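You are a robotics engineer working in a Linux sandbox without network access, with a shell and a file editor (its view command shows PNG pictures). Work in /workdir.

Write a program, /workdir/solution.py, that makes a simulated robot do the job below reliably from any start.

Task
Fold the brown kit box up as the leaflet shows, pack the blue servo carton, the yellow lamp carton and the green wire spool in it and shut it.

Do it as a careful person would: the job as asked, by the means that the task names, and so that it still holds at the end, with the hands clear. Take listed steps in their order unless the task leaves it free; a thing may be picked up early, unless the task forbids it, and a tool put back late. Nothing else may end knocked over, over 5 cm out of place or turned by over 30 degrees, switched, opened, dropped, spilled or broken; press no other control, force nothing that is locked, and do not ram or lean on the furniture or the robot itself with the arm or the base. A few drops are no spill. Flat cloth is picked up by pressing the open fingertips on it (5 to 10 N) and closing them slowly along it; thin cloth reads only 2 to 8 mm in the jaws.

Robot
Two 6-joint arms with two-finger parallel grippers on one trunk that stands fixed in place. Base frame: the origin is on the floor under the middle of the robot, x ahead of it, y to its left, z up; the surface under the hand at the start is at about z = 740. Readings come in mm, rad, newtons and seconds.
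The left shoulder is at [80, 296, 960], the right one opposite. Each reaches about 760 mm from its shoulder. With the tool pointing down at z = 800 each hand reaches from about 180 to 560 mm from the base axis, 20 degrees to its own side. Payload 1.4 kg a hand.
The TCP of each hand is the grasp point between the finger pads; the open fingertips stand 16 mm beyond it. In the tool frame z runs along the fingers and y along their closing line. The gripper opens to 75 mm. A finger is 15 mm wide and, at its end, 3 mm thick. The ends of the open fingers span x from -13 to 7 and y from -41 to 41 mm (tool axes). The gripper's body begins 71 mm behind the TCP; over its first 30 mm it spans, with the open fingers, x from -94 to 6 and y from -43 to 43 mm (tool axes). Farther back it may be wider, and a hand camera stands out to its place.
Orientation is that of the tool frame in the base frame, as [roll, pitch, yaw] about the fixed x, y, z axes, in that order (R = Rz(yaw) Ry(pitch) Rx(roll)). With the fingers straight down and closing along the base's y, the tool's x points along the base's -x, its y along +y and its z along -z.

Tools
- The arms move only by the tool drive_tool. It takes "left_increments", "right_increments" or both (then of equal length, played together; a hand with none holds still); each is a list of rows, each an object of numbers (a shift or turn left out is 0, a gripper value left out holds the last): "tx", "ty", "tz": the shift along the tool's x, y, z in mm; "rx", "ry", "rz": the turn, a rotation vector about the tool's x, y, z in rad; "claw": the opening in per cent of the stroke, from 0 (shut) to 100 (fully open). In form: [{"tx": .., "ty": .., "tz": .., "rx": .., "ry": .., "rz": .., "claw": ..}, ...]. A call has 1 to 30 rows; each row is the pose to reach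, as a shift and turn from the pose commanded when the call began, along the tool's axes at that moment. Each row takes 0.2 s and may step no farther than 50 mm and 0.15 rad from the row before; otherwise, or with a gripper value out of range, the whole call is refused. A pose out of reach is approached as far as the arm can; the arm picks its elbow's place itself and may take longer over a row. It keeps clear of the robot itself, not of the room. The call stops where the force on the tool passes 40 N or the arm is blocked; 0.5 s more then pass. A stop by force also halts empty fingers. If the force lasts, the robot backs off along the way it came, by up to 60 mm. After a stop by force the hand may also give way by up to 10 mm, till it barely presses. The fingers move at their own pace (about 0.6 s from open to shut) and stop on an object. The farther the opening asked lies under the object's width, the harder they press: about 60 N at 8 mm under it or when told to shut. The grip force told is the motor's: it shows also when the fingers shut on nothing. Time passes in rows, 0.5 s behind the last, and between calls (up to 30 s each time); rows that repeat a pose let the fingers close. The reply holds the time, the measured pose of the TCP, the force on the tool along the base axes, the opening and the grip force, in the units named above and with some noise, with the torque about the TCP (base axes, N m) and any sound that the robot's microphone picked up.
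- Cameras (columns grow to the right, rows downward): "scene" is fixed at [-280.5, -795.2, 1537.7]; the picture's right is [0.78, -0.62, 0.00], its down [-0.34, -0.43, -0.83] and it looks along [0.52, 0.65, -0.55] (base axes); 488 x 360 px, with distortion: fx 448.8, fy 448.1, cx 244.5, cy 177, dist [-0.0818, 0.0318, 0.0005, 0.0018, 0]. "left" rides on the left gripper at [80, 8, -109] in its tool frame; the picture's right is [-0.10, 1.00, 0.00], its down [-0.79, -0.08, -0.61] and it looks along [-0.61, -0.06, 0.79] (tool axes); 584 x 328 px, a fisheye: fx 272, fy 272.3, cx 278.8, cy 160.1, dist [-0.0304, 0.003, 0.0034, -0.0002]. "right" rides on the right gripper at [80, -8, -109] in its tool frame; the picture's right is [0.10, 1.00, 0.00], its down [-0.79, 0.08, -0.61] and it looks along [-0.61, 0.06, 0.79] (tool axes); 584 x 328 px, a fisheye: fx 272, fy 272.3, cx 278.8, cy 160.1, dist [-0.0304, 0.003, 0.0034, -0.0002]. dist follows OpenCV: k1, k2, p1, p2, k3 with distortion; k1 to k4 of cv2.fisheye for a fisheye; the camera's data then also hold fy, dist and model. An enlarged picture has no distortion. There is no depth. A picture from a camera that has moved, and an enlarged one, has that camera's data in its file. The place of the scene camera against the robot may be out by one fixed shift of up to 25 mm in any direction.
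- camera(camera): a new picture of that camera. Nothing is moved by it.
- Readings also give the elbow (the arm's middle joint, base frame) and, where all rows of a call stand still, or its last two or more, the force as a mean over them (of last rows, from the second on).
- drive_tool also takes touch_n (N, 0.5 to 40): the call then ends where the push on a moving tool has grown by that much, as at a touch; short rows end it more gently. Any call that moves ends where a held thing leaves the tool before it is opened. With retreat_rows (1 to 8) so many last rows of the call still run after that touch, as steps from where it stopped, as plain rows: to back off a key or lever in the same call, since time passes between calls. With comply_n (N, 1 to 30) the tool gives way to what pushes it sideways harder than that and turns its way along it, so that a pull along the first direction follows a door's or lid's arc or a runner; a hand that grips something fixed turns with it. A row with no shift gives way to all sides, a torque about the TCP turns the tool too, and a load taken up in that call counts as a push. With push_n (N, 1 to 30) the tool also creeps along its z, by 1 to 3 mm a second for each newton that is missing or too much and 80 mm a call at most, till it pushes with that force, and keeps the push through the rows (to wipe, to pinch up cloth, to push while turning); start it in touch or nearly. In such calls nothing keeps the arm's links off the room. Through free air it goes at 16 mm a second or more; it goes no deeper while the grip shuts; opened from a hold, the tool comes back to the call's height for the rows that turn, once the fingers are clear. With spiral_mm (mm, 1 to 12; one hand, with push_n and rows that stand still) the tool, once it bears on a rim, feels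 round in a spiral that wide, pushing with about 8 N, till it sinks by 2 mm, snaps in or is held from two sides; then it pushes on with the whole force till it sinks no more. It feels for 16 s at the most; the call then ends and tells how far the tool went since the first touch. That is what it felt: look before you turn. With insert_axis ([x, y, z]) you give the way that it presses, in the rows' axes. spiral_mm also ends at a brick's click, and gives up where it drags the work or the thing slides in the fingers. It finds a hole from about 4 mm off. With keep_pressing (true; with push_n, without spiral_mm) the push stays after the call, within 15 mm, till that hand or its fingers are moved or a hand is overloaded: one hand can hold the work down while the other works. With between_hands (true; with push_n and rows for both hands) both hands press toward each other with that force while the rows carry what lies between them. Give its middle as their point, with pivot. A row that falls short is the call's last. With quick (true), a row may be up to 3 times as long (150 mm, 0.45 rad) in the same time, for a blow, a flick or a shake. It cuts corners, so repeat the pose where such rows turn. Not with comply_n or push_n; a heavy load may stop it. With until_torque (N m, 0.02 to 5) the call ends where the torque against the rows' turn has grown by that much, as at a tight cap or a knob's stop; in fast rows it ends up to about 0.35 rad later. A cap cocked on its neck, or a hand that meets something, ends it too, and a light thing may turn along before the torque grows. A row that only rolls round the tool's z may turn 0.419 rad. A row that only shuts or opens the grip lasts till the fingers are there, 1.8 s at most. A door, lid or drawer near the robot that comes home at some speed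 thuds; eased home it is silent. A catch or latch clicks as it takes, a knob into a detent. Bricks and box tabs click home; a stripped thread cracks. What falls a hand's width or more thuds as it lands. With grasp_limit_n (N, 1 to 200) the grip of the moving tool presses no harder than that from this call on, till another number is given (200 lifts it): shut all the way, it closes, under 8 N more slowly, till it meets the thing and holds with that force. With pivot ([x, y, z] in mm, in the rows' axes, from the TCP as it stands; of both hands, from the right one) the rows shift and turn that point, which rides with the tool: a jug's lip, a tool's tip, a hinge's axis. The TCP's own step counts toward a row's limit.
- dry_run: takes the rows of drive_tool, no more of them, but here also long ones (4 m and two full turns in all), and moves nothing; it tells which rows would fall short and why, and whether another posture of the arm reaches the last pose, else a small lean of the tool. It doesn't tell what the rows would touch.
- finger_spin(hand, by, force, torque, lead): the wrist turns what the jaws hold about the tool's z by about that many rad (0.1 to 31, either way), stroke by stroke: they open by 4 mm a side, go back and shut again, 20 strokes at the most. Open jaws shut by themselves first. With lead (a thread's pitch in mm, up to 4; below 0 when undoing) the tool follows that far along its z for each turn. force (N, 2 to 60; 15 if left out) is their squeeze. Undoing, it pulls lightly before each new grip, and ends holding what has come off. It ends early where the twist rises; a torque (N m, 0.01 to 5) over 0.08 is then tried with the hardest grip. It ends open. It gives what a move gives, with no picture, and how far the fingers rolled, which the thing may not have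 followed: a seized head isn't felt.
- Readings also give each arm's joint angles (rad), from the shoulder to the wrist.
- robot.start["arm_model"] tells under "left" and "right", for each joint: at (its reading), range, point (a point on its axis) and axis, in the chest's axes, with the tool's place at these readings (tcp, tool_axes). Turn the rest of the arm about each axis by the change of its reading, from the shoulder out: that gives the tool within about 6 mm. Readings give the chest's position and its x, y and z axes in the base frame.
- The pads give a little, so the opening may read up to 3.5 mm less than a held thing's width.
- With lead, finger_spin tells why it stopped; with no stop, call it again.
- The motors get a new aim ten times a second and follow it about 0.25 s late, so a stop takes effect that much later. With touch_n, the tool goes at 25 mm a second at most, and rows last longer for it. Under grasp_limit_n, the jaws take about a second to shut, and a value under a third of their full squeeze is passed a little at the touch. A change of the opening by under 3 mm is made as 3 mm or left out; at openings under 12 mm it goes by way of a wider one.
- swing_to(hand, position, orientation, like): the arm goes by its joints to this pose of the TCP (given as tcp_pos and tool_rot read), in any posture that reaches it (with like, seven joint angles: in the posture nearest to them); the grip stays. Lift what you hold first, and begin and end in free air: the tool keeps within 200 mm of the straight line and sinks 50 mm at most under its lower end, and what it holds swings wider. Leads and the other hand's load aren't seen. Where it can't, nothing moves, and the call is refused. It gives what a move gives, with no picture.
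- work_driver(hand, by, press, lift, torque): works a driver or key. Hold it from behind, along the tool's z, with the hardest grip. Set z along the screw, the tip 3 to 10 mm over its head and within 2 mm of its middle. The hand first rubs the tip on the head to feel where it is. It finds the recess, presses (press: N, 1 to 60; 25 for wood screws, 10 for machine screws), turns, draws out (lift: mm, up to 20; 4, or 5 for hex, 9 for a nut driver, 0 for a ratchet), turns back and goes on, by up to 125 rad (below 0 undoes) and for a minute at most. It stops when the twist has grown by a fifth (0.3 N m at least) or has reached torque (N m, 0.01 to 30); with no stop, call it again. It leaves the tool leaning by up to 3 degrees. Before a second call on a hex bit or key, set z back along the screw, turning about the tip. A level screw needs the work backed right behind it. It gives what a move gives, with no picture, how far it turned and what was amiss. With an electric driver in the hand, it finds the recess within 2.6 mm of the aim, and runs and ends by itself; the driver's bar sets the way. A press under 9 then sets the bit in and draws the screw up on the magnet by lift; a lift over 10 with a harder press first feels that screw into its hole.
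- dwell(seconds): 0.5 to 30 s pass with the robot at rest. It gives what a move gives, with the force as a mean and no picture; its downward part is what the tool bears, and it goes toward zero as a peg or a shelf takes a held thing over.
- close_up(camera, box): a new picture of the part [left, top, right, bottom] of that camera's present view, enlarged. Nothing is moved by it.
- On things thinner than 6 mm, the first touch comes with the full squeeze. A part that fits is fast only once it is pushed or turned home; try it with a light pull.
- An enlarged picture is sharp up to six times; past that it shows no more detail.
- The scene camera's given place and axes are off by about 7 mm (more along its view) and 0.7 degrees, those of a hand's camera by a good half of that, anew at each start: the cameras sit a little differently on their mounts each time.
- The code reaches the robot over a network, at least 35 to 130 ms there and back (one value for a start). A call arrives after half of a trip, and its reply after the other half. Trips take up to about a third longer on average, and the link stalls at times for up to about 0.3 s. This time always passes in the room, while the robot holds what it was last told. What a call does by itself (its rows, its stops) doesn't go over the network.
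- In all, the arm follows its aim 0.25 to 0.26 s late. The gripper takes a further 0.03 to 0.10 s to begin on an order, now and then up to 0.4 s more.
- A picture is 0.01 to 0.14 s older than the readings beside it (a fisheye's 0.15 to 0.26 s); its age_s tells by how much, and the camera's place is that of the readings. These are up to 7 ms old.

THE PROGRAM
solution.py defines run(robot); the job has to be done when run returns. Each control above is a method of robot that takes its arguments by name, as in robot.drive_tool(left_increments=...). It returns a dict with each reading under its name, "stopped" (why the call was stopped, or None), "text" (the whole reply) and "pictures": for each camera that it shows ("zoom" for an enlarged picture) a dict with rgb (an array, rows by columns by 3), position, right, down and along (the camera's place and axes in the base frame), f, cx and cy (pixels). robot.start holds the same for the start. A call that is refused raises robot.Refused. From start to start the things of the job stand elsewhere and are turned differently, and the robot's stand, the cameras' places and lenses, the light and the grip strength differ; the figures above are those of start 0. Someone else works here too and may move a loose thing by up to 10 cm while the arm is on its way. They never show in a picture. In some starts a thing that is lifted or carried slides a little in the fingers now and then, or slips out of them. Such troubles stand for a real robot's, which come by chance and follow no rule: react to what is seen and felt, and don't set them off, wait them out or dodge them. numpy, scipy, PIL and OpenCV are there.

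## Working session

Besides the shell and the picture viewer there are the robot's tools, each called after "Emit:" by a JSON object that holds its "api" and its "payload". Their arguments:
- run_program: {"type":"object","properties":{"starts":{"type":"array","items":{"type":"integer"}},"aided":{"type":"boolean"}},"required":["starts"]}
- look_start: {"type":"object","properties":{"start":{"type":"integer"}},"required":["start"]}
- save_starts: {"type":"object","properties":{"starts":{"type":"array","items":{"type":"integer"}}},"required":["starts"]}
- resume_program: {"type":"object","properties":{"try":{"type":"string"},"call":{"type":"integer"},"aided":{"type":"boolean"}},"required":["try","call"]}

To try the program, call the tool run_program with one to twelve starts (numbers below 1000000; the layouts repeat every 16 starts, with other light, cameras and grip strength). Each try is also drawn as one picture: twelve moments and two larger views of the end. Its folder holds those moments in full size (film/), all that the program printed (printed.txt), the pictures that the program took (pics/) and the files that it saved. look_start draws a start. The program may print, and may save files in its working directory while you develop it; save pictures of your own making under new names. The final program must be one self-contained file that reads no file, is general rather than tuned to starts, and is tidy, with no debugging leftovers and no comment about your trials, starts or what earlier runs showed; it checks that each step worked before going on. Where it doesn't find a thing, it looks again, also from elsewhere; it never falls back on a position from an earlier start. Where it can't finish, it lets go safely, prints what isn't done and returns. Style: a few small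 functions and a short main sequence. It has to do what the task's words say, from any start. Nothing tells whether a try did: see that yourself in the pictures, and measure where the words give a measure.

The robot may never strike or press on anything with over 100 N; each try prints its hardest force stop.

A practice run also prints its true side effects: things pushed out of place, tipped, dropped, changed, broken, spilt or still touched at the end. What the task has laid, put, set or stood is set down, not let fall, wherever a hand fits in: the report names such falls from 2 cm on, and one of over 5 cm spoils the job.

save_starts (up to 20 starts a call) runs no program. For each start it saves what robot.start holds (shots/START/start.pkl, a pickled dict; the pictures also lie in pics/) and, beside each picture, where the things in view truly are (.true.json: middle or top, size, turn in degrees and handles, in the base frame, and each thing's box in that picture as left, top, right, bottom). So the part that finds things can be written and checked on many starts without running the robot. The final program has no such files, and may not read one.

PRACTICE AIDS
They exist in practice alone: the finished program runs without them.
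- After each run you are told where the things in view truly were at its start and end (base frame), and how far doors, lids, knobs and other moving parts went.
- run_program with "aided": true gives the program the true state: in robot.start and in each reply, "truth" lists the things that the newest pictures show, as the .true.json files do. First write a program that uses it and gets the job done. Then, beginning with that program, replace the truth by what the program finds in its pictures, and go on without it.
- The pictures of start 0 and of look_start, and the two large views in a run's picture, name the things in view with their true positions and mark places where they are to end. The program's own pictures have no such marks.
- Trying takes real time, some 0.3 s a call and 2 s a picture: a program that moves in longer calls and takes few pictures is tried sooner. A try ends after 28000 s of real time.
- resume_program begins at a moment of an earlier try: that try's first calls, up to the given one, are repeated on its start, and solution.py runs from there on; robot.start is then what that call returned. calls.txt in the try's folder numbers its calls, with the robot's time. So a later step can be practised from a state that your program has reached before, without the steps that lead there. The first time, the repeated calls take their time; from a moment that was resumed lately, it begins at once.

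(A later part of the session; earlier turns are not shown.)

```bash
cd /workdir/dev; cat p1_geom.py p2_cam.py p3_box.py
```

```text
from typing import Callable, NamedTuple

import cv2
import numpy as np
from numpy.linalg import inv, norm
from scipy.ndimage import map_coordinates
from scipy.spatial.transform import Rotation

TABLE_Z = 740.0
ROBOT_BLOCKS = (((-200, -445, 805), (162, 445, 885)), ((10, 250, 885), (115, 350, 1000)), ((10, -350, 885), (115, -250, 1000)))
X, Y, Z = np.eye(3)


# ---------------------------------------------------------------- rigid frames

def frame(position=(0, 0, 0), rotation=np.eye(3)):
    """One pose, or an array of poses."""
    T = np.zeros(np.broadcast_shapes(np.shape(position)[:-1], np.shape(rotation)[:-2]) + (4, 4))
    T[..., :3, :3], T[..., :3, 3], T[..., 3, 3] = rotation, position, 1
    return T


def rot(axis, degrees):
    angle = np.radians(degrees)[..., None, None]
    K = np.cross(np.eye(3), unit(axis)[..., None, :])
    return np.eye(3) + np.sin(angle) * K + (1 - np.cos(angle)) * K @ K


def unit(v):
    return np.asarray(v, float) / (norm(v, axis=-1, keepdims=True) + 1e-12)


def exp6(v):
    return frame(v[:3], Rotation.from_rotvec(v[3:6]).as_matrix())


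def log6(T):
    return np.r_[T[:3, 3], Rotation.from_matrix(T[:3, :3]).as_rotvec()]


def apply(T, points):
    return np.asarray(points, float) @ T[:3, :3].T + T[:3, 3]


def apply_each(poses, point):
    return poses[..., :3, :3] @ point + poses[..., :3, 3]


def grid(*values):
    """All combinations, as one array for each list of values."""
    return [a.ravel() for a in np.meshgrid(*values, indexing="ij")]


def block_distance(points, low, high):
    outside = points - np.clip(points, low, high)
    return np.sqrt(np.einsum("...k,...k", outside, outside))


def turn_about(point, axis, degrees):
    R = rot(axis, degrees)
    return frame(point - R @ point, R)


# ---------------------------------------------------------------- kinematics

class Chain:
    """Forward and inverse kinematics of one arm, from the robot's own arm model."""

    JOINTS = [0, 1, 3, 4, 5, 6]
    FINGER_BALLS, UPPER_BALLS = 8, 3
    MASSES = (0.0, 1.5, 1.0, 0.5, 0.4, 0.7)

    def __init__(self, start, side):
        model = start["arm_model"][side]
        chest = frame(start["chest position"], np.transpose(start["chest axes"]))
        self.at = np.array(model["at"])[self.JOINTS]
        self.low, self.high = np.array(model["range"])[self.JOINTS].T
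        self.points = apply(chest, model["point"])[self.JOINTS]
        self.axes = unit(model["axis"])[self.JOINTS] @ chest[:3, :3].T
        self.tool = chest @ frame(model["tcp"], Rotation.from_matrix(np.transpose(model["tool_axes"])).as_matrix())
        self.sign = np.sign(self.axes[0, 2])
        tool, p, _ = self.joints(np.array([0, 0, 0, 0, np.pi / 2, 0]))
        self.base = p[0, :2]
        self.shoulder = np.array([p[1, 0] - p[0, 0], p[1, 2]])
        self.upper, self.lower, self.link = norm(p[2] - p[1]), norm(p[3] - p[2]), p[4, 2] - p[3, 2]
        self.bend = np.arctan2(p[3, 0] - p[2, 0], p[3, 2] - p[2, 2])
        self.wrist = apply(inv(tool), p[3] + self.link * Z)

    def joints(self, q):
        """Tool pose, and a point on each joint's axis with the axis' direction, for joint angles (..., 6)."""
        turns = rot(self.axes, np.degrees(q - self.at))
        T = frame(self.points - (turns @ self.points[..., None])[..., 0], turns)
        for k in range(1, 6):
            T[..., k, :, :] = T[..., k - 1, :, :] @ T[..., k, :, :]
        points, axes = ((T[..., :3, :3] @ v[..., None])[..., 0] for v in (self.points, self.axes))
        return T[..., 5, :, :] @ self.tool, points + T[..., :3, 3], axes

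    def pose(self, q):
        return self.joints(q)[0]

    def sweep(self, start, end):
        """Tool poses from one set of joint angles to another, a row apart."""
        rate = [self.jacobian(start + k * (end - start)) @ (end - start) for k in (0, 0.5, 1)]
        count = int(max(max(norm(v[:3]) / 40, norm(v[3:]) / 0.118) for v in rate)) + 1
        return self.pose(np.linspace(start, end, count + 1)[1:])

    def jacobian(self, q):
        T, points, axes = self.joints(q)
        return np.c_[np.cross(axes, T[:3, 3] - points), axes].T

    def gravity(self, q):
        """Rough torque of the links' weight on each joint, in N m."""
        T, points, axes = self.joints(q)
        ends = np.vstack([points[1:], apply(T, (-44, 0, -60))])
        moments = np.cross((points + ends)[None] / 2 - points[:, None], -Z) * np.array(self.MASSES)[:, None]
        return 0.0098 * np.triu(np.einsum("jmk,jk->jm", moments, axes)).sum(1)

    def solve(self, T):
        """Joint angles for tool poses (..., 4, 4) and the room left to the nearest limit, in rad."""
        w = T[..., :3, :3] @ self.wrist + T[..., :3, 3]
        heading = np.arctan2(w[..., 1] - self.base[1], w[..., 0] - self.base[0])
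        c, s = np.cos(heading), np.sin(heading)
        x, z = (np.stack([c * T[..., 0, k] + s * T[..., 1, k], c * T[..., 1, k] - s * T[..., 0, k], T[..., 2, k]], -1)
                for k in (0, 2))
        pitch = np.arctan2(z[..., 0], z[..., 2]) % (2 * np.pi)
        x0 = np.stack([np.cos(pitch), 0 * pitch, -np.sin(pitch)], -1)
        roll = np.arctan2((x * np.cross(z, x0)).sum(-1), (x * x0).sum(-1))
        r = norm(w[..., :2] - self.base, axis=-1) - self.shoulder[0] - self.link * np.sin(pitch)
        h = w[..., 2] - self.shoulder[1] - self.link * np.cos(pitch)
        cosine = (r * r + h * h - self.upper ** 2 - self.lower ** 2) / (2 * self.upper * self.lower)
        knee = np.arccos(np.clip(cosine, -1, 1))
        lift = np.arctan2(r, h) - np.arctan2(self.lower * np.sin(knee), self.upper + self.lower * np.cos(knee))
        elbow = knee - self.bend
        q = np.stack([self.sign * heading, lift, elbow, pitch - lift - elbow,
                      np.pi / 2 - self.sign * np.arcsin(np.clip(z[..., 1], -1, 1)), self.sign * roll], -1)
        room = np.minimum(q - self.low, self.high - q).min(-1)
        return q, np.minimum(room, np.where(cosine < 1, (knee - 0.25) / 2, 0.875 - cosine))

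    def balls(self, T, opening):
        """Balls (x, y, z, radius) that cover the hand, the wrist and the forearm at tool poses (..., 4, 4)."""
        half = opening / 2
        finger = np.array([(-1, half + 1.5, 11, 6), (-6, half + 3, -3, 11), (-8, half + 6, -25, 15), (-28, half + 7, -33, 13)])
        body = [*[(x, y, -57, 17) for x in (-9, -33, -57, -80) for y in (-half - 14, half + 14)],
                *[(x, y, -78, 20) for x in (-12, -44, -79) for y in (-30, 30)], (-80, 0, -102, 18),
                *[(-44, 0, z, 32) for z in (-105, -140, -175)],
                *[(x, 0, -124, 13) for x in (5, 30, 55)], (90, -8 * self.sign, -122, 36)]
        hand = np.vstack([finger, finger * (1, -1, 1, 1), body])
        centres = hand[:, :3] @ np.swapaxes(T[..., :3, :3], -1, -2) + T[..., None, :3, 3]
        q = self.solve(T)[0]
        heading, lift, pitch = self.sign * q[..., :1], q[..., 1:2], q[..., 1:4].sum(-1, keepdims=True)
        out = np.cos(heading) * X + np.sin(heading) * Y
        link, across = np.sin(pitch) * out + np.cos(pitch) * Z, np.sin(pitch) * Z - np.cos(pitch) * out
        wrist = T[..., :3, :3] @ self.wrist + T[..., :3, 3]
        knuckle = wrist - self.link * link
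        shoulder = np.r_[self.base, self.shoulder[1]] + self.shoulder[0] * out
        elbow = shoulder + self.upper * (np.sin(lift) * out + np.cos(lift) * Z)
        arm = [wrist + 70 * across, knuckle + 25 * link + 55 * across, *np.linspace(knuckle, elbow, 6), *np.linspace(elbow, shoulder, 6)[1:4]]
        centres = np.concatenate([centres, np.stack(arm, -2)], -2)
        radii = np.r_[hand[:, 3], 42, 35, [47] * 9]
        return np.concatenate([centres, np.broadcast_to(radii[:, None], centres.shape[:-1] + (1,))], -1)


def gap(a, b):
    """Least distance between two sets of balls."""
    p, q = a[..., :3], np.swapaxes(b[..., :3], -1, -2)
    squares = (p * p).sum(-1, keepdims=True) + (q * q).sum(-2, keepdims=True) - 2 * p @ q
    return (np.sqrt(abs(squares)) - a[..., :, None, 3] - b[..., None, :, 3]).min((-1, -2))


# ---------------------------------------------------------------- pictures

def camera_pose(picture):
    axes = np.transpose([picture["right"], picture["down"], picture["along"]])
    return frame(picture["position"], Rotation.from_matrix(axes).as_matrix())


def project(picture, points):
    """Pixels of points given in the camera's frame."""
    x, y, z = np.moveaxis(points, -1, 0)
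    model, k = picture.get("model"), picture.get("dist")
    if model == "fisheye":
        r = np.hypot(x, y) + 1e-9
        t = np.arctan2(r, z)
        scale = np.where(t < 1.5, t * np.polyval([*k[::-1], 1], t * t), 50.0) / r
        a, b = x * scale, y * scale
    else:
        a, b = x / np.maximum(z, 1e-3), y / np.maximum(z, 1e-3)
        if model == "radial":
            r2 = np.minimum(a * a + b * b, 1.0)
            g = 1 + r2 * (k[0] + r2 * (k[1] + r2 * k[4]))
            a, b = (a * g + 2 * k[2] * a * b + k[3] * (r2 + 2 * a * a),
                    b * g + k[2] * (r2 + 2 * b * b) + 2 * k[3] * a * b)
    return np.stack([picture["f"] * a + picture["cx"], picture.get("fy", picture["f"]) * b + picture["cy"]], -1)


def sample(image, pixels):
    return map_coordinates(image, [pixels[..., 1], pixels[..., 0]], order=1, mode="nearest")


def inside_picture(picture, pixels, margin=2):
    height, width = picture["rgb"].shape[:2]
    return ((pixels >= margin) & (pixels <= (width - 1 - margin, height - 1 - margin))).all(-1)


def edge_normals(picture, points, along, outward):
    """Pixels of edge points (camera's frame) and the edges' outward normals in the picture."""
    pixels = project(picture, points)
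    tangent = unit(project(picture, points + 0.3 * along) - pixels)
    normal = tangent[:, ::-1] * (-1, 1)
    side = ((project(picture, points + 0.3 * outward) - pixels) * normal).sum(1)
    return pixels, normal * np.where(side < 0, -1, 1)[:, None]


def steepest_fall(image, pixels, normal, reach):
    """Where the image falls most steeply along each normal, and by how much."""
    steps = np.arange(-reach - 1.5, reach + 1.51, 0.5)
    line = pixels[:, None] + steps[:, None] * normal[:, None]
    across = normal[:, None, ::-1] * (-1, 1)
    profile = sum(sample(image, line + k * across) for k in (-1, 0, 1)) / 3
    fall = profile[:, :-4] - profile[:, 4:]
    best = np.argmax(fall[:, 1:-1], 1) + 1
    a, b, c = (fall[np.arange(len(best)), best + k] for k in (-1, 0, 1))
    shift = steps[best + 2] + 0.5 * np.clip(0.5 * (a - c) / np.minimum(a - 2 * b + c, -1e-6), -1, 1)
    return pixels + shift[:, None] * normal, b


def robust_fit(residual, x, spread, scale, rounds=4):
    """Gauss-Newton with outliers weighed down; x is counted in units of its spread, with a prior at zero."""
    for _ in range(rounds):
        r = residual(x * spread)
        J = np.transpose([(residual((x + 0.01 * e) * spread) - r) / 0.01 for e in np.eye(len(x))])
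        w = 1 / (scale * (1 + (r / scale) ** 2)) ** 2
        H = J.T @ (w[:, None] * J) + np.eye(len(x))
        x = x - np.linalg.solve(H, J.T @ (w * r) + x)
    return x, H


# ---------------------------------------------------------------- the fingers in their own camera

TIP_Z, FINGER_EDGE_X = 16.0, 6.2
FINGER_SLOPE = ((-35, -25, -15, -5, 5, 14), (-45.0, -37.85, -31.35, -24.95, -18.2, -9.8))
FINGER_THICKNESS = ((-45, -32, -20, -9, -2, 5, 14), (20.3, 14.9, 9.8, 6.0, 4.9, 3.65, 2.05))


def finger_outline(opening):
    """Points of both fingers' silhouettes in the tool frame, with the directions along and out of them."""
    half, rows = opening / 2 + 0.95, []
    for z in np.arange(13, -35, -1.5):
        x, next_x = np.interp([z, z - 1], *FINGER_SLOPE)
        rows.append([(x, half, z), (next_x - x, 0, -1), -Y])
    for z in np.arange(13, -45, -1.5):
        y, next_y = np.interp([z, z - 1], *FINGER_THICKNESS)
        rows.append([(FINGER_EDGE_X, half + y, z), (0, next_y - y, -1), Y])
    rows += [[(FINGER_EDGE_X - 0.4, half + y, TIP_Z - 0.4), Y, X + Z] for y in (1.0, 1.2, 1.4, 1.6)]
    return np.swapaxes(np.vstack([rows, np.array(rows) * (1, -1, 1)]), 0, 1)


def fit_mount(picture, mount, opening):
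    """The hand camera's pose in the tool frame, from the fingers' outline; and the share of it that fits."""
    points, along, outward = finger_outline(opening)
    dark = -picture["rgb"].mean(-1)
    zoom = picture["f"] / 272
    spread, x = np.array([4, 4, 4, 0.006, 0.006, 0.006]), np.zeros(6)
    for reach in zoom * np.array([20, 13, 8, 5, 3, 2, 1.5]):
        T = inv(mount @ exp6(x * spread))
        pixels, normal = edge_normals(picture, apply(T, points), along @ T[:3, :3].T, outward @ T[:3, :3].T)
        edges, fall = steepest_fall(dark, pixels, normal, reach)
        seen = (fall > 8) & inside_picture(picture, edges)

        def residual(v):
            return ((project(picture, apply(inv(mount @ exp6(v)), points)) - edges) * normal).sum(1)[seen]

        x, _ = robust_fit(residual, x, spread, max(0.4 * zoom, reach / 5))
    return mount @ exp6(x * spread), np.sum(abs(residual(x * spread)) < 0.6 * zoom) / len(points)


# ---------------------------------------------------------------- the box

CARD = 3.0


def strip(*half):
    """A panel that is symmetric about the blank's long axis, from its right half."""
    return [*half, *[(-x, y) for x, y in half[::-1]]]


# Name: parent, a point on the crease, the way from the crease into the flat panel, outline. The box frame lies
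# under the middle of the base, with x toward the right side and y toward the lid.
PANELS = {
    "base": (None, (0, 0), (1, 0), strip((91.5, -81.5), (91.5, 81.5))),
    "front wall": ("base", (0, -81.5), (0, -1), strip((92.2, -129.5), (92.2, -81.5))),
    "wall top": ("front wall", (0, -129.5), (0, -1), strip((88.6, -136.4), (89, -129.5))),
    "inner wall": ("wall top", (0, -136.4), (0, -1),
                   strip((33, -182.1), (35, -185.2), (65, -185.2), (67, -182.1), (85.9, -182.1), (88.6, -136.4))),
    "back wall": ("base", (0, 81.5), (0, 1), strip((91.4, 81.5), (91.4, 130))),
    "lid": ("back wall", (0, 130), (0, 1), strip((87.4, 130), (87.4, 282.8))),
    "lid flap": ("lid", (0, 282.8), (0, 1), strip((82, 282.8), (70.4, 322.7))),
}
for word, s in (("right", 1), ("left", -1)):
    for name, parent, crease, way, outline in (
            ("side", "base", (91.5, 0), (1, 0), [(91.5, -78.4), (139.5, -78.4), (139.5, 78.4), (91.5, 78.4)]),
            ("front ear", word + " side", (116, -78.4), (0, -1),
             [(95.1, -137.8), (127.6, -137.8), (137.6, -117.7), (137.6, -78.4), (95.1, -78.4)]),
            ("back ear", word + " side", (116, 78.4), (0, 1),
             [(94.8, 78.4), (137.5, 78.4), (137.5, 114.1), (127.4, 134.2), (94.8, 134.2)]),
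            ("lid wing", "lid", (87.4, 220), (1, 0), [(87.4, 136.1), (95.3, 138.5), (103.7, 144.2), (112.4, 154.4), (120.4, 167.4),
                                                      (126.8, 180.8), (126.8, 260.8), (87.4, 276.2)])):
        PANELS[f"{word} {name}"] = (parent, (s * crease[0], crease[1]), (s * way[0], way[1]), [(s * x, y) for x, y in outline[::s]])


def crease_frame(name):
    """A panel's frame in the flat blank: x from its crease into it, y along the crease, z out of its inner face."""
    _, point, way, _ = PANELS[name]
    return frame((*point, CARD / 2), np.c_[(*way, 0), np.cross(Z, (*way, 0)), Z])


JOINTS = {name: (inv(crease_frame(parent)) if parent else np.eye(4)) @ crease_frame(name) for name, (parent, *_) in PANELS.items()}
OUTLINES = {name: apply(inv(crease_frame(name)), [(x, y, CARD / 2) for x, y in PANELS[name][3]]) for name in PANELS}
BOUNDS = {name: (points.min(0) - CARD / 2 * Z, points.max(0) + CARD / 2 * Z) for name, points in OUTLINES.items()}


class Box:
    """Where the box stands and how far each crease is folded, in degrees."""

    def __init__(self, pose, angles=None):
        self.pose, self.angles = pose, {**dict.fromkeys(PANELS, 0.0), **(angles or {})}

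    def folded(self, angles):
        return Box(self.pose, {**self.angles, **angles})

    def frame(self, name, angle=None):
        """A panel's frame in the base frame; with an angle, as if its own crease were folded that far."""
        parent = PANELS[name][0]
        return (self.frame(parent) if parent else self.pose) @ JOINTS[name] @ frame(rotation=rot(-Y, self.angles[name] if angle is None else angle))

    def distances(self, points):
        """From points (..., 3) to each panel."""
        T, (low, high) = inv([self.frame(name) for name in PANELS]), np.swapaxes(list(BOUNDS.values()), 0, 1)
        local = (points @ T[:, :3, :3].reshape(-1, 3).T).reshape(*points.shape[:-1], len(T), 3) + T[:, :3, 3]
        return block_distance(local, low, high)
```

```bash
cd /workdir/dev; cat p4_hand.py
```

```text
# ---------------------------------------------------------------- the hands

class Trouble(Exception):
    """A step did not work and the job cannot go on."""


class OutOfReach(Trouble):
    """No hand can do a move where the box stands."""


class Stage(NamedTuple):
    """A moment in a hand's work: the box's state, the tool's pose or a choice of poses, its opening and its push."""
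    box: Box
    pose: np.ndarray
    width: float = 0
    force: np.ndarray = np.zeros(3)


class Work(NamedTuple):
    """A choice of paths for a hand: their stages for a given box, what the fingers may touch, and each path's cost."""
    stages_for: Callable
    touched: list
    cost: np.ndarray

    def path(self, box, n):
        return [stage._replace(pose=stage.pose[n]) for stage in self.stages_for(box)]


def linger(rows, count):
    return rows + rows[-1:] * count


class Hand:
    """One arm. Poses are true poses in the base frame; the readings' errors are calibrated out."""

    STIFFNESS = np.array([80.0, 80.0, 80.0, 10.0, 10.0, 10.0])
    FLEX = np.array([0, 0.0005, 0.002, 0.008, 0.008, 0])
    FRICTION = np.array([0.003, 0.006, 0.004, 0.003, 0.003, 0.004])
    MOST_YIELD = 0.29

    def __init__(self, rig, side):
        start = rig.robot.start
        self.rig, self.side, self.chain = rig, side, Chain(start, side)
        self.offsets, self.lead, self.load = np.zeros((3, 6))
        self.command = self.reading()
        self.goal, self.width, self.unsure = self.pose(), self.opening(), True
        self.mount = inv(self.reading()) @ camera_pose(start["pictures"][side])
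        self.home = self.pointing((250, -400 * self.chain.sign, 1000), 0, 0)

    @property
    def other(self):
        return self.rig.hands[self.side == "left"]

    def pointing(self, position, tilt, roll):
        """The pose in which the fingers point down and, by the tilt, away from the arm's base."""
        away = np.asarray(position)[..., :2] - self.chain.base
        heading = np.degrees(np.arctan2(away[..., 1], away[..., 0]))
        return frame(position, rot(Z, heading) @ rot(Y, 180 - tilt) @ rot(Z, roll))

    def reading(self):
        rotation = Rotation.from_euler("xyz", self.rig.reply[self.side + "_tool_rot"])
        return frame(self.rig.reply[self.side + "_tcp_pos"], rotation.as_matrix())

    def opening(self):
        return self.rig.reply[self.side + "_gripper_width"]

    def torque(self):
        """What the joints press with, from how far they trail their command."""
        lag = self.chain.solve(self.command)[0] - self.chain.solve(self.reading())[0]
        return self.STIFFNESS * (lag - np.clip(lag, -0.008, 0.008))

    def joint_error(self, q, torque=0):
        return self.offsets + self.FLEX * (self.chain.gravity(q) - torque)

    def pose(self, reading=None):
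        reading, torque = (self.reading(), self.torque()) if reading is None else (reading, 0)
        q = self.chain.solve(reading)[0]
        return self.chain.pose(q + self.joint_error(q, torque)) @ inv(self.chain.pose(q)) @ reading

    def command_for(self, pose):
        q = self.chain.solve(pose)[0]
        aim = q - self.joint_error(q - self.offsets, self.load) + self.lead + self.load / self.STIFFNESS
        return self.chain.pose(aim) @ inv(self.chain.pose(q)) @ pose

    def plan(self, pose, width=None, force=(0, 0, 0), point=(0, 0, TIP_Z), step=20.0):
        """Commands and openings that lead to a pose in which the tool's point presses with a force.

        Each joint is led by what its friction holds it back, and by what it yields under the force."""
        width = self.width if width is None else width
        q, end = self.chain.solve(self.goal)[0], self.chain.solve(pose)[0]
        J = self.chain.jacobian(end)
        load = J.T @ np.r_[force, np.cross(pose[:3, :3] @ point, force)] / 1000
        load /= max(1, norm(J[3:] @ (load / self.STIFFNESS)) / self.MOST_YIELD)
        d, give = log6(inv(self.goal) @ pose), J @ ((load - self.load) / self.STIFFNESS)
        count = int(max((norm(d[:3]) + norm(give[:3])) / step, (norm(d[3:]) + norm(give[3:])) / min(0.125, step * 0.008),
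                        abs(width - self.width) / 40)) + 1
        start, rows = (self.goal, self.load, self.width), []
        for k in np.arange(1, count + 1) / count:
            self.goal = start[0] @ exp6(d * k)
            self.load, self.width = start[1] + k * (load - start[1]), start[2] + k * (width - start[2])
            last, q = q, self.chain.solve(self.goal)[0]
            self.lead = np.clip(self.lead + 2 * (q - last), -self.FRICTION, self.FRICTION)
            rows.append((self.command_for(self.goal), self.width))
        return rows

    def increments(self, rows):
        steps = [[*log6(inv(self.command) @ command), np.clip(width / 0.75, 0, 100)] for command, width in rows]
        self.command = rows[-1][0]
        return {self.side + "_increments": [dict(zip(("tx", "ty", "tz", "rx", "ry", "rz", "claw"), map(float, s))) for s in steps]}

    def drive(self, rows, grip=200, others=()):
        """Play the rows, along with those of the other hand; False where the robot stopped them."""
        count = max(len(rows), len(others))
        jobs = [(hand, own + own[-1:] * (count - len(own))) for hand, own in ((self, rows), (self.other, others)) if own]
        for k in range(0, count, 30):
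            call = {key: value for hand, own in jobs for key, value in hand.increments(own[k:k + 30]).items()}
            self.rig.reply = self.rig.robot.drive_tool(**call, grasp_limit_n=grip)
            cut = [hand for hand, _ in jobs if self.rig.reply["stopped"] or f"{hand.side} hand out of reach" in self.rig.reply["text"]]
            for hand in cut:
                hand.command, hand.load, hand.unsure = hand.reading(), np.zeros(6), True
                hand.goal = hand.pose()
            if cut:
                return False
        return True

    def shortfall(self, point):
        """The force that would take the tool's point the rest of the way to its goal."""
        J = self.chain.jacobian(self.chain.solve(self.goal)[0])
        J = J[:3] + np.cross(J[3:].T, self.goal[:3, :3] @ point).T
        return np.linalg.solve(J / self.STIFFNESS @ J.T / 1000, apply(self.goal, point) - apply(self.pose(), point))

    def move(self, *poses, grip=200, **how):
        return self.drive([row for pose in poses for row in self.plan(pose, **how)], grip)

    def swing(self, pose):
        """Go through free air by the joints; this also makes the commanded pose known."""
        self.goal, self.unsure, (self.lead, self.load) = pose, False, np.zeros((2, 6))
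        self.command = self.command_for(pose)
        self.rig.reply = self.rig.robot.swing_to(hand=self.side, position=self.command[:3, 3].tolist(),
                                                 orientation=Rotation.from_matrix(self.command[:3, :3]).as_euler("xyz").tolist())

    def clearance(self, poses, width, box, touched=()):
        """Least distance to the robot's shelf, the table and the box; the fingers may touch the named things."""
        balls = self.chain.balls(poses, width)[..., :-Chain.UPPER_BALLS, :]
        points = balls[..., :3]
        near = np.concatenate([box.distances(points), points[..., 2:] - TABLE_Z,
                               np.stack([block_distance(points, *block) for block in ROBOT_BLOCKS], -1)], -1)
        near[..., :Chain.FINGER_BALLS, [[*PANELS, "table"].index(name) for name in touched]] = np.inf
        return (near.min(-1) - balls[..., 3]).min(-1)

    def shortlist(self, stages, touched, cost):
        """The paths through the stages that this arm can follow, best first, and their ease: 1 is easy, 0 is at a limit."""
        q, room = self.chain.solve(np.stack([stage.pose for stage in stages], 1))
        ease = np.minimum(np.minimum(room / 0.3, (2.55 - q[..., 2]) / 0.4).min(-1), 1)
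        ease[abs(np.diff(q, axis=1)).max((1, 2)) > 2] = 0
        order = np.argsort(cost - ease + self.rig.random.uniform(0, 0.1, len(ease)))
        order, found = order[ease[order] > 0], np.zeros(0, int)
        while len(order) and len(found) < 150:
            some, order = order[:200], order[200:]
            for box, poses, width, _ in stages:
                ease[some] = np.minimum(ease[some], self.clearance(poses[some], width, box, touched) / 6)
                some = some[ease[some] > 0]
            found = np.r_[found, some]
        found = found[np.argsort((cost - ease)[found])]
        return found, ease[found]

    def route(self, pose, width):
        """Poses along a way by the joints that keeps clear of everything; two bends in it are tried here and there."""
        start, end = self.chain.solve(self.goal)[0], self.chain.solve(pose)[0]
        avoid, random = self.other.chain.balls(self.other.goal, self.other.width), self.rig.random
        bends, best = np.linspace(start, end, 5)[[1, 3]], (np.inf, None)
        for trial in range(300):
            tried = bends + (trial > 0) * random.normal(0, random.choice((0.05, 0.15, 0.35)), (2, 6)) * random.permutation((trial % 2, 1))[:, None]
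            stops = [start, *np.clip(tried, self.chain.low + 0.08, self.chain.high - 0.08), end]
            T = np.concatenate([[self.goal], *map(self.chain.sweep, stops, stops[1:])])
            free = np.minimum(self.clearance(T, width, self.rig.box), gap(self.chain.balls(T, width), avoid) - 20)
            steps = np.arange(len(T))
            lack = np.minimum(25, np.minimum(free[0] + 2 * steps, free[-1] + 2 * steps[::-1]) - 4) - free
            if lack.clip(0).sum() + len(T) / 2 < best[0]:
                bends, best = tried, (lack.clip(0).sum() + len(T) / 2, lack.max(), [*T[1:-1], pose])
            if best[1] <= 0:
                break
        if best[1] > 15:
            raise Trouble(f"no free way for the {self.side} hand")
        return best[2]

    def travel(self, pose, width=None):
        for step in (44, 20, 10):
            width = self.width if width is None else width
            if self.move(*self.route(pose, width), width=width, step=step):
                return self.swing(pose) if self.unsure else None
        raise Trouble(f"the {self.side} arm is blocked")

    def approach(self, pose, width):
        """Go to where a piece of work begins, with the other hand out of the way, and look at the box."""
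        self.other.park()
        self.travel(pose, width)
        observe(self)

    def park(self):
        if norm(log6(inv(self.goal) @ self.home)) > 1:
            self.travel(self.home)

    def picture(self):
        self.rig.reply = self.rig.robot.dwell(seconds=0.5)
        return self.rig.robot.camera(camera=self.side)["pictures"][self.side]


class Rig:
    """The robot, its last readings and what is known of the box."""

    def __init__(self, robot):
        self.robot, self.reply, self.box = robot, robot.start, None
        self.random = np.random.default_rng(0)
        self.hands = [Hand(self, "left"), Hand(self, "right")]

    def choose(self, stages, touched, cost):
        """The hand and the number of the path that suit best."""
        options = [(ease - cost[n], hand, n) for hand in self.hands
                   for n, ease in zip(*hand.shortlist(stages, touched, cost))]
        if not options:
            raise OutOfReach("the work is out of reach")
        return max(options, key=lambda option: option[0])[1:]
```

```bash
cd /workdir/dev; cat p6_fold.py p7_lid.py
```

```text
# ---------------------------------------------------------------- folding

DOWN = rot(Y, 180)
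TIP = np.array([-1.0, 0.0, TIP_Z])
HOLD_N = 17.0
FRONT = ("front wall", "wall top", "inner wall")


def set_of(peak):
    """The angle that a crease springs back to."""
    return 0.6 * np.maximum(peak - 13, 0)


def low_corner(turns):
    """The tool's x of the fingertips' lower corner."""
    return -1 - 7 * np.sign(turns[..., 2, 0].round(3))


def pry(rig, name):
    """One finger holds the card down, the other takes a flap's edge, and the hand tilts."""
    box, flat, tabs = rig.box, Box(rig.box.pose).frame(name), name == "inner wall"
    edge = apply(inv(flat) @ box.frame(name), (BOUNDS[name][1][0] - 3 * tabs, 0, -CARD / 2))
    back = min(70.5 - edge[0], 32)
    wide, narrow = 75, edge[0] + back
    along, lean, side, tilt = grid(np.linspace(-1, 1, 7) * (20 if tabs else 58), np.arange(-36, 37, 6), (1, -1), (42, 35, 28, 21))
    turns = rot(X, lean) @ rot(Z, 90 * side) @ DOWN

    def tips(width):
        return np.c_[low_corner(turns), side * (width / 2 + 1.5), 0 * side + TIP_Z]

    def poses(width, slope, height=0):
        return flat @ frame((-back, 0, CARD / 2 + height) + np.multiply.outer(along, Y), rot(-Y, slope) @ turns) @ frame(-tips(width))

    hover = max(edge[2], 0) + 45
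    lying = ["table", name, *(panel for panel in PANELS if box.frame(panel)[2, 2] > 0.7)]
    stages = [Stage(box, poses(wide, -2, hover), wide), Stage(box, poses(wide, -2), wide), Stage(box.folded({name: 60}), poses(narrow, tilt), wide)]
    hand, n = rig.choose(stages, lying, abs(lean) / 70 + abs(along) / 400 + (42 - tilt) / 50)
    hand.approach(poses(wide, -2, hover)[n], wide)
    flat = Box(rig.box.pose).frame(name)
    press, grip, tip = -19 * Z, 12 if edge[2] < 1.5 else 8, tips(narrow)[n]
    between = tip * (1, 0.5 if edge[2] < 1.5 else 0.8, 1)
    rows = hand.plan(poses(wide, -2, hover)[n]) + hand.plan(poses(wide, -2, 8)[n]) + hand.plan(poses(wide, -2)[n], step=8)
    rows += hand.plan(hand.goal, force=press, point=between) + hand.plan(poses(narrow, -2)[n], narrow, press, between)
    hand.drive(rows + hand.plan(hand.goal, 0, press, between)[-1:] * 2, grip)
    trace(hand, 'squeezed')
    hand.move(poses(narrow - 4, tilt)[n], force=press, point=tip, step=35, grip=grip)
    trace(hand, 'tilted')
    rows = hand.plan(poses(wide, tilt)[n], wide, press / 4, tip)
    hand.drive(rows + hand.plan(poses(wide, tilt / 2, 25)[n]) + hand.plan(poses(wide, -2, 75)[n], step=30))
    observe(hand)
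    print('pry', name, hand.side, 'along', along[n], 'lean', lean[n], 'side', side[n], 'tilt', tilt[n], '->', show(rig.box))


def pinches(rig, name):
    """Tool poses in a panel's frame that take it by its faces, and how awkward each is."""
    (low, high), random = BOUNDS[name], rig.random
    tips = random.uniform((max(6, high[0] - 45), low[1] + 10, 0), (high[0] - 19, high[1] - 10, 0), (1500, 3))
    lean, side = random.uniform(-60, 60, len(tips)), random.choice((0, 180), len(tips))
    turns = rot(Z, lean) @ rot(Y, -90) @ rot(Z, side + 90)
    return frame(tips, turns) @ frame(-TIP), abs(lean) / 150 + (tips[:, 0] - high[0] + 45) / 150


def carry(rig, name, plans, press=3):
    """Pinch a raised panel and lead it through the states of one of the plans; each plan comes with its cost."""
    (grips, awkward), options = pinches(rig, name), []

    def path(states, grips):
        middle = (BOUNDS[name][1][0] - 12) * X
        held = [state.frame(name) for state in states]
        opened, away = held[0] @ frame(apply(inv(held[0]) @ rig.box.frame(name), middle) * Z / 2), frame(65 * X)
        return np.stack([panel @ grips for panel in (opened @ away, opened, *held, held[-1], held[-1] @ away)], -3)

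    for states, cost in plans:
        widths, boxes = (50, 50, *[3] * len(states), 30, 30), (rig.box, rig.box, *states, states[-1], states[-1])
        for hand in rig.hands:
            found, ease = hand.shortlist([*map(Stage, boxes, np.swapaxes(path(states, grips), 0, 1), widths)], [name], awkward)
            options += [(ease[0] - awkward[found[0]] - cost, hand, states, grips[found[0]])] if len(found) else []
    if not options:
        raise OutOfReach(f"the {name} is out of reach")
    merit, hand, states, grip = max(options, key=lambda option: option[0])
    planned = rig.box.pose
    hand.approach(path(states, grip)[0], 50)
    states = [Box(state.pose @ inv(planned) @ rig.box.pose, state.angles) for state in states]
    poses = path(states, grip)
    print('carry', name, hand.side, round(merit, 2), apply(grip, TIP), grip[:3, 2], [show(s).get(''.join(w[0] for w in name.split())) for s in states])
    hand.move(*poses[:2])
    hand.drive(hand.plan(poses[2], 20) + hand.plan(poses[2], 0)[-1:] * 3)
    trace(hand, 'pinched')
    hand.move(*poses[2:-2], force=-press * Z)
    trace(hand, 'carried')
    hand.drive(linger(hand.plan(poses[-2], 30), 2) + hand.plan(poses[-1]))
    rig.box = states[-1]
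    observe(hand)
    print('->', show(rig.box), rig.box.pose[:2, 3], np.degrees(np.arctan2(*rig.box.pose[1::-1, 0])).round())


def slide(rig, name, pose):
    """Take the box by a raised wall and slide it to a pose."""
    box, way, plans = rig.box, log6(inv(rig.box.pose) @ pose), []
    for angle in box.angles[name] + np.arange(0, 37 if box.angles[name] < 70 else 1, 12):
        states = [Box(box.pose @ exp6(k * way), {**box.angles, name: angle}) for k in np.linspace(0, 1, 4)]
        plans.append(([*states, Box(pose, box.angles)], abs(angle - box.angles[name]) / 100))
    carry(rig, name, plans)


def leanings(tilts):
    """Turns of the tool in which the fingers lean from straight down in all directions."""
    tilt, heading, roll = grid(tilts, np.arange(0, 360, 30), np.arange(0, 360, 30))
    keep = (tilt > 0) | (heading == 0)
    return (rot(rot(Z, heading) @ X, tilt) @ rot(Z, roll) @ DOWN)[keep]


def holding(rig, low=(-60, -55), high=(60, 55)):
    """The work of a hand that holds the base down somewhere in this part of it."""
    spots = np.c_[rig.random.uniform(low, high, (2000, 2)), np.full(2000, CARD)]
    holds = frame(spots, rig.random.choice(leanings((0, 12, 24, 36)), len(spots))) @ frame(-TIP)

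    def stages_for(box):
        return [Stage(box, box.pose @ frame(height * Z) @ holds) for height in (70, 2)]

    return Work(stages_for, ["base", "table"], 2 + 2 * holds[:, 2, 2] + rig.random.uniform(0, 0.3, len(spots)))


def team(rig, box, work, hold):
    """The best way to share out two pieces of work: its merit, the hand that does the first, and the number of each path."""
    stages, holds, options = work.stages_for(box), hold.stages_for(box), []
    holds[1] = holds[1]._replace(box=stages[-2].box)
    for hand in rig.hands:
        works, ease = hand.shortlist(stages, work.touched, work.cost)
        helps, steady = hand.other.shortlist(holds, hold.touched, hold.cost) if len(works) else ((), ())
        if not len(helps):
            continue
        theirs = np.concatenate([hand.other.chain.balls(stage.pose[helps], stage.width) for stage in holds[1::3]], 1)
        for n, own in list(zip(works, ease))[:60:1 + len(works) // 30]:
            balls = np.array([hand.chain.balls(stage.pose[n], stage.width) for stage in stages])
            merit = np.minimum(np.minimum(steady, own), (gap(balls[:, None], theirs).min(0) - 20) / 25)
            k = np.argmax(np.where(merit > 0, merit - hold.cost[helps], -9))
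            options += [(merit[k] - hold.cost[helps[k]] - work.cost[n], hand, n, helps[k])] * int(merit[k] > 0)
    if not options:
        raise OutOfReach("the work is out of reach of two hands")
    print('team', round(max(o[0] for o in options), 2))
    return max(options, key=lambda option: option[0])


def take_places(rig, work, hold):
    """One hand holds the box down and the other goes to its first stage; gives that hand and both paths as the box now stands."""
    _, hand, n, k = team(rig, rig.box, work, hold)
    helper, first, (above, on, *_) = hand.other, work.path(rig.box, n)[0], hold.path(rig.box, k)
    if gap(hand.chain.balls(hand.goal, hand.width), helper.chain.balls(np.array([above.pose, on.pose]), 0)).min() < 40:
        hand.park()
    helper.travel(above.pose, 0)
    helper.drive(helper.plan(frame(12 * Z) @ on.pose) + helper.plan(frame(-2 * Z) @ on.pose, step=8)
                 + helper.plan(helper.goal, force=-HOLD_N * Z, point=TIP))
    print('hold', helper.side, apply(inv(rig.box.pose) @ helper.pose(), (6, 0, TIP_Z)), (inv(rig.box.pose) @ helper.pose())[:3, 2].round(2).tolist())
    hand.travel(first.pose, first.width)
    observe(hand)
    first, *stages = work.path(rig.box, n)
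    hand.move(first.pose)
    print('work', hand.side, (inv(rig.box.pose) @ stages[0].pose)[:3, [0, 2, 3]].T.round(2).tolist())
    return hand, stages, hold.path(rig.box, k)[2:]


def leave(hand, *poses):
    """Take the working hand away by these poses, then the holding one, and look at the box."""
    helper = hand.other
    hand.drive([row for pose in poses for row in hand.plan(pose)], others=helper.plan(helper.goal, force=-HOLD_N * Z, point=TIP))
    helper.move(helper.goal, frame(70 * Z) @ helper.goal)
    observe(hand)
    print('->', show(hand.rig.box))


def from_above(stages):
    """The stages, led by two in which the hand comes down to the first."""
    box, poses, width, _ = stages[0]
    return [Stage(box, frame(height * Z) @ poses, width) for height in (55, 10)] + stages


def bend(hand, stages, most, down=HOLD_N):
    """Follow the stages against the card's spring, adding force up to the most where the hand falls short.

    The other hand presses down and holds against the push."""
    helper, extra = hand.other, np.zeros(3)
    anchor = apply(helper.pose(), TIP)
    for _, pose, width, force in stages:
        for _ in range(2):
            rows = hand.plan(frame((apply(helper.pose(), TIP) - anchor) * (1, 1, 0)) @ pose, width, force + extra, TIP, step=15)
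            holding = helper.plan(helper.goal, force=-(force + extra) * (0.7, 0.7, 0) - down * Z, point=TIP)
            if not hand.drive(rows, others=holding) and "held thing" not in (hand.rig.reply["stopped"] or ""):
                return
            lag = apply(hand.goal, TIP) - apply(hand.pose(), TIP)
            trace(hand, f'{force @ rig_axes(hand)} {extra @ rig_axes(hand)} lag{lag @ rig_axes(hand)} {(apply(helper.pose(), TIP) - anchor) @ rig_axes(hand)}')
            extra = extra + 0.5 * hand.shortfall(TIP)
            extra *= min(1, most / (norm(extra) + 1e-9))
            if norm(lag) < 6 or norm(extra) > 0.99 * most:
                break


def finger_points(opening):
    """Points on the fingers' outer edges, in the tool frame."""
    z = np.arange(TIP_Z, -45, -1.5)
    x, y = np.interp(z, *FINGER_SLOPE) + 1.8 * (z > 15), 0.95 + np.interp(z, *FINGER_THICKNESS)
    return np.vstack([np.c_[a + 0 * z, s * (b + opening / 2), z] for a, b in ((FINGER_EDGE_X, y), (x, y / 2 + 1.5)) for s in (1, -1)])


def touching(box, name, spot, turns):
    """Poses with these turns in which the shut fingers, their tip led toward a spot of a panel, first touch its outer face.

    Also gives how near the fingers then come to the panel 20 mm or more above the spot."""
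    panel, (low, high) = box.frame(name), BOUNDS[name]
    local = (*spot, 0) + (finger_points(0) - TIP) @ np.swapaxes(turns, -1, -2) @ panel[:3, :3]
    depth = np.where(((local[..., :2] > low[:2]) & (local[..., :2] < high[:2])).all(-1), local[..., 2], -50)
    back = depth.max(-1).clip(0)
    poses = frame(apply(panel, (*spot, 0) - np.multiply.outer(back + CARD / 2, Z)), turns) @ frame(-TIP)
    return poses, back - np.where((local - (*spot, 0)) @ panel[2, :3] > 20, depth, -50).max(-1)


def push(rig, name, peak):
    """Push a side or an ear round with the shut fingers, so far that it springs back to square."""
    ear, rest = "ear" in name, rig.box.angles[name]
    turns, upright = leanings((0, 10, 20, 30)), Box(np.eye(4), rig.box.angles)
    spot = (40, -9 * np.sign(upright.frame(name)[2, 1])) if ear else (38, 0)

    def stages_for(box):
        stages = []
        for angle in (rest - 20, *np.linspace(rest + 20, peak - 12, int((peak - rest) / 25)), peak):
            bent, strain = box.folded({name: angle}), np.clip(angle - max(rest, set_of(angle)), 0, None)
            spring = bent.frame(name)[:3, 2] * (0.03 * strain if ear else 0.11 * strain + 0.7 * max(angle - 136, 0))
            stages.append(Stage(box.folded({name: max(angle, rest)}), touching(bent, name, spot, box.pose[:3, :3] @ turns)[0], 0, spring))
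        return from_above(stages)

    cost = 2 * norm(turns[:, :, 2] - unit(upright.frame(name, 45)[:3, 2] * (1, 1, 0) - 1.8 * Z), axis=1)
    if ear:
        cost = cost / 2 + sum(4 - touching(upright.folded({name: angle}), name, spot, turns)[1].clip(0, 4) for angle in (0, 25)) / 3
    hand, stages, _ = take_places(rig, Work(stages_for, [name, PANELS[name][0]], cost), holding(rig))
    bend(hand, stages, 3)
    rig.reply = rig.robot.dwell(seconds=3 if ear else 6 if peak > 120 else 0.5)
    trace(hand, 'held')
    back = [pose for box, pose, *_ in stages[1:] if box.angles[name] > 60][::-1]
    leave(hand, *back, frame(60 * Z) @ back[-1])


# Creases of the front wall, the wall top and the inner wall; where the leading fingertip is, from the front wall's crease
# toward the lid and upward; the fingers' tilt and opening; the push toward the lid and upward.
RAISE = (((0, 26, 2), (-112, 7), 42, 0, (0, 0)), ((0, 26, 2), (-84, 8), 42, 0, (0, 0)),
         ((8, 40, 6), (-68, 26), 44, 0, (1.5, 0.7)), ((18, 45, 8), (-57, 47), 46, 0, (2, 1)),
         ((35, 47, 8), (-38, 63), 50, 25, (2, 1)), ((52, 48, 8), (-15, 70), 54, 50, (1.5, 0)),
         ((66, 52, 9), (3, 70), 55, 46, (1.5, -1.8)), ((75, 54, 9), (12, 70), 54, 44, (2, -2.5)),
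         ((83, 54, 9), (19, 69), 52, 42, (3.5, -3)), ((90, 54, 9), (25, 67), 50, 41, (5, -4)), ((90, 54, 9), (26, 65), 48, 40, (4, -6)))
WRAP = (((90, 60, 10), (28, 62), 42, 40, (0, -6)), ((90, 74, 12), (35, 54), 28, 42, (-1, -8)),
        ((90, 86, 20), (38, 42), 15, 41, (-1, -9)), ((90, 90, 36), (35, 31), 7, 37, (-1, -9)),
        ((90, 90, 50), (31, 24), 3, 32, (0, -9)), ((90, 90, 64), (24, 18), 0, 25, (0, -9)),
        ((90, 90, 78), (16, 14), 0, 17, (0, -6)), ((90, 90, 90), (3, 12), 0, 0, (0, -3)))


def roll_front(rig):
    """Push the front wall up, roll its top over the ears and squeeze the inner wall down; True if its tabs clicked."""
    along, lean, side = grid((-15, 0, 15), np.arange(-32, 33, 4), (1, -1))

    def stages_for(box):
        stages = []
        for angles, (y, z), tilt, width, force in RAISE + WRAP:
            turns = rot(X, tilt) @ rot(Y, lean) @ rot(Z, 90 + 90 * side) @ DOWN
            tips = np.c_[low_corner(turns), -side * (width / 2 + 3 * (sum(angles) < 170)), 0 * side + TIP_Z]
            poses = box.pose @ frame((0, y - 81.5, z) + np.multiply.outer(along, X), turns) @ frame(-tips)
            stages.append(Stage(box.folded(dict(zip(FRONT, angles))), poses, width, box.pose[:3, :3] @ (0, *force)))
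        return from_above(stages)

    work = Work(stages_for, ["table", *FRONT, "right front ear", "left front ear"], abs(lean) / 80 + abs(along) / 100)
    hand, stages, _ = take_places(rig, work, holding(rig))
    bend(hand, stages[:-1], 6)
    end, heard = stages[-1][1], ""
    for grip, down in ((45, 6), (18, 18), (13, 18), (10, 14), (8, 10)):
        hand.drive(linger(hand.plan(end, 0, -down * Z, TIP), 6), grip)
        trace(hand, f'squeezed {grip}')
        heard += rig.reply["text"]
        if "click" in heard:
            break
    hand.drive(linger(hand.plan(end, 30), 2))
    rig.box = stages[-1][0]
    leave(hand, frame(90 * Z) @ end)
    return "click" in heard


def fold_up(rig, name, least):
    """Fold a side or an ear so far that it springs back to square."""
    for _ in range(10):
        if rig.box.angles[name] >= least:
            return
        if "ear" in name or rig.box.angles[name] > 35:
            push(rig, name, 160 if "ear" in name else 147)
        else:
            pry(rig, name)
    raise Trouble(f"the {name} does not stay folded")


# ---------------------------------------------------------------- the lid

BACK = ("back wall", "lid", "lid flap")
WINGS = ("right lid wing", "left lid wing")


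def raise_lid(rig):
    """Slip the shut fingers under the flap and push the lid and the back wall up."""
    along, tilt, lean, side = grid((-30, 0, 30), (46, 52, 58), np.arange(-40, 41, 5), (1, -1))
    turns = rot(X, -tilt) @ rot(Y, lean) @ rot(Z, 90 + 90 * side) @ DOWN
    tips = np.c_[low_corner(turns), 0 * side, 0 * side + TIP_Z]

    def stages_for(box):
        stages = []
        for wall, lid, spot, under, force in ((0, 0, 212, -10, 0), (0, 0, 184, -7.5, 0), (5, 3, 172, 2, 0.3), (10, 14, 160, 4, 0.5), (12, 30, 135, 4, 0.7),
                                              (12, 43, 90, 4, 0.7), (12, 52, 45, 4, 0.7), (14, 52, 8, 4, 1), (32, 40, 6, 4, 3), (52, 34, 6, 4, 4),
                                              (72, 32, 6, 4, 4.5), (91, 32, 6, 4, 6)):
            bent = box.folded({"back wall": wall, "lid": lid})
            tip = apply(inv(box.pose) @ bent.frame("lid"), (spot, 0, -under))
            poses = box.pose @ frame(tip + np.multiply.outer(along, X), turns) @ frame(-tips)
            stages.append(Stage(bent, poses, 0, force * bent.frame("lid", lid * (spot > 20))[:3, 2]))
        return from_above(stages)

    work = Work(stages_for, ["table", *BACK], abs(lean) / 80 + abs(along) / 150 + abs(tilt - 55) / 40)
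    hand, stages, _ = take_places(rig, work, holding(rig, (-50, -55), (50, 0)))
    bend(hand, stages, 3)
    rig.reply = rig.robot.dwell(seconds=6)
    trace(hand, 'held')
    rig.box = rig.box.folded({"back wall": 47, "lid": 22})
    leave(hand, frame(rig.box.pose[:3, :3] @ (0, 130, 10)) @ hand.goal)


def twist(rig, name, peak):
    """Pinch a wing or the flap of the raised lid and turn it round its crease."""
    (low, high), random = BOUNDS[name], rig.random
    tips, lean = random.uniform((12, low[1], 0), (high[0], high[1], 0), (9000, 3)), random.uniform(-90, 90, 9000)
    grips = frame(tips, rot(Z, lean) @ rot(Y, -90) @ rot(Z, random.choice((90, 270), 9000))) @ frame(-TIP)
    outline = OUTLINES[name][:, :2].astype(np.float32)
    inside = np.array([[cv2.pointPolygonTest(outline, p[:2], True) for p in apply(grip, (TIP, TIP - 14 * Z, TIP - 42 * Z))] for grip in grips])
    grips = grips[(inside[:, 0] > 10) & (inside[:, 1] > 5) & (inside[:, 2] < 0)]
    held = inv(rig.box.frame("lid")) @ rig.box.frame(name, peak) @ grips
    fingers = finger_points(CARD) @ np.swapaxes(held[:, :3, :3], 1, 2) + held[:, None, :3, 3]
    cramped = (CARD / 2 + 3 - np.where(fingers[..., 0] < BOUNDS["lid"][1][0], fingers[..., 2], 50).min(1)).clip(0)
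    rest, last, planned = rig.box.angles[name], set_of(peak), min(peak, 138)

    def stages_for(box):
        steps = [(rest, 50, 45), (rest, 0, 45), *((a, 0, 0) for a in np.linspace(rest, planned, 5)), (last, 0, 30), (last, 55, 30)]
        return [Stage(box.folded({name: angle}), box.frame(name, angle) @ grips @ frame(-back * Z), width) for angle, back, width in steps]

    hand, stages, _ = take_places(rig, Work(stages_for, [*BACK, name], cramped / 4), holding(rig, (-50, -55), (50, 10)))
    grip = inv(stages[1][0].frame(name)) @ stages[1][1]
    hand.drive(hand.plan(stages[0][1]) + hand.plan(stages[1][1], 15) + hand.plan(stages[1][1], 0)[-1:] * 3)
    trace(hand, f'pinched {apply(grip, TIP)} {grip[:3, 2]} {apply(inv(truth(rig).frame(name)) @ inv(rig.shift) @ hand.pose(), TIP)}')
    hand.move(*(rig.box.frame(name, angle) @ grip for angle in np.linspace(rest, peak, 8)))
    rig.reply = rig.robot.dwell(seconds=6 if peak > planned else 0.5)
    trace(hand, 'held')
    hand.move(*(rig.box.frame(name, angle) @ grip for angle in np.linspace(peak, last, 4)))
    hand.drive(linger(hand.plan(stages[-2].pose, 30), 2))
    rig.box = stages[-1][0]
    leave(hand, stages[-1][1])


def lowering():
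    """The work of the hand behind the lid: one finger pushes it over near its hinge, the other comes to rest on the back wall."""
    along, lean, side = grid((-30, 0, 30), np.arange(-30, 31, 5), (1, -1))

    def stages_for(box):
        wall, lid, stages = box.angles["back wall"], box.angles["lid"], []
        for angles, off, tilt, width, force in (((wall, lid), 45, 58, 10, 0), ((wall, lid), 12, 58, 10, 0), ((wall / 2 + 45, lid + 8), 0, 55, 20, 1.5),
                                                ((90, lid + 16), 0, 50, 36, 3.5), ((90, lid / 2 + 36), 0, 47, 38, 4.5),
                                                ((90, 52), 0, 45, 38, 5), ((90, 62), 0, 45, 38, 5.5)):
            bent = box.folded(dict(zip(BACK, angles)))
            turns = rot(X, -tilt) @ rot(Y, lean) @ rot(Z, 90 + 90 * side) @ DOWN
            tips = np.c_[low_corner(turns), side * (width / 2 + 1.5), 0 * side + TIP_Z]
            tip = apply(inv(box.pose) @ bent.frame("lid"), (30, 0, -CARD / 2)) + off * Y
            poses = box.pose @ frame(tip + np.multiply.outer(along, X), turns) @ frame(-tips)
            stages.append(Stage(bent, poses, width, force * bent.frame("lid")[:3, 2]))
        return stages

    return Work(stages_for, BACK, abs(lean) / 60 + abs(along) / 150)


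def tucking():
    """The work of the hand in front: it holds the front wall down, then leads the flap in behind it and presses the lid home."""
    along, tilt, lean, side = grid((-30, 0, 30), (30, 38, 46), np.arange(-35, 36, 7), (1, -1))
    turns = rot(X, tilt) @ rot(Y, lean) @ rot(Z, 90 + 90 * side) @ DOWN
    corner = frame(-np.c_[low_corner(turns), 0 * side, 0 * side + TIP_Z])

    def stages_for(box):
        flap = box.angles["lid flap"]
        closing, shut = (box.folded({"back wall": 90, "lid": lid, "lid flap": angle}) for lid, angle in ((62, flap), (90, 90)))

        def stage(state, tip, force=(0, 0, 0)):
            return Stage(state, box.pose @ frame(np.add(tip, np.multiply.outer(along, X)), turns) @ corner, 0, box.pose[:3, :3] @ force)

        stages = [stage(box, (0, -78, 121)), stage(closing, (0, -78, 53)), stage(closing, (0, -115, 70)), stage(closing, (0, -112, 125))]
        for lid, angle, off in ((62, flap, 12), (64, flap + 12, 0), (66, flap / 2 + 58, 0), (68, 104, 0), (74, 104, 0), (79, 103, 0)):
            bent = closing.folded({"lid": lid, "lid flap": angle})
            panel = inv(box.pose) @ bent.frame("lid flap")
            stages.append(stage(bent, apply(panel, (24, 0, -2.5 - off)), -0.17 * (angle - flap) * (inv(box.pose) @ bent.frame("lid"))[:3, 0]))
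        return stages + [stage(bent, (0, -90, 70)), stage(bent, (0, -85, 100)), stage(bent, (0, -55, 95)), stage(shut, (0, -58, 51), -6 * Z)]

    return Work(stages_for, [*FRONT, "lid", "lid flap"], abs(lean) / 70 + abs(along) / 150 + abs(tilt - 38) / 50)


def shut_lid(rig):
    """Push the lid over till its wings are inside, tuck the flap in and press the lid home."""
    hand, stages, tuck = take_places(rig, lowering(), tucking())
    bend(hand, stages, 3)
    rig.tuck=tuck; rig.worker=hand.side; mark(rig,'lowered')
    helper = hand.other
    helper.move(helper.goal, *(stage.pose for stage in tuck[:2]))
    trace(helper,'off')
    bend(helper, tuck[2:-4], 4, 6)
    hand.drive(hand.plan(hand.goal, force=rig.box.pose[:3, :3] @ (0, -3, -9), point=TIP), others=helper.plan(tuck[-4].pose))
    trace(helper,'released')
    helper.move(*(stage.pose for stage in tuck[-3:-1]))
    trace(helper,'over')
    helper.drive(linger(helper.plan(tuck[-1].pose, force=tuck[-1].force, point=TIP, step=8), 10))
    trace(helper,'pressed')
    rig.box = tuck[-1].box
    leave(hand, hand.goal, hand.goal @ frame(-60 * Z))
```

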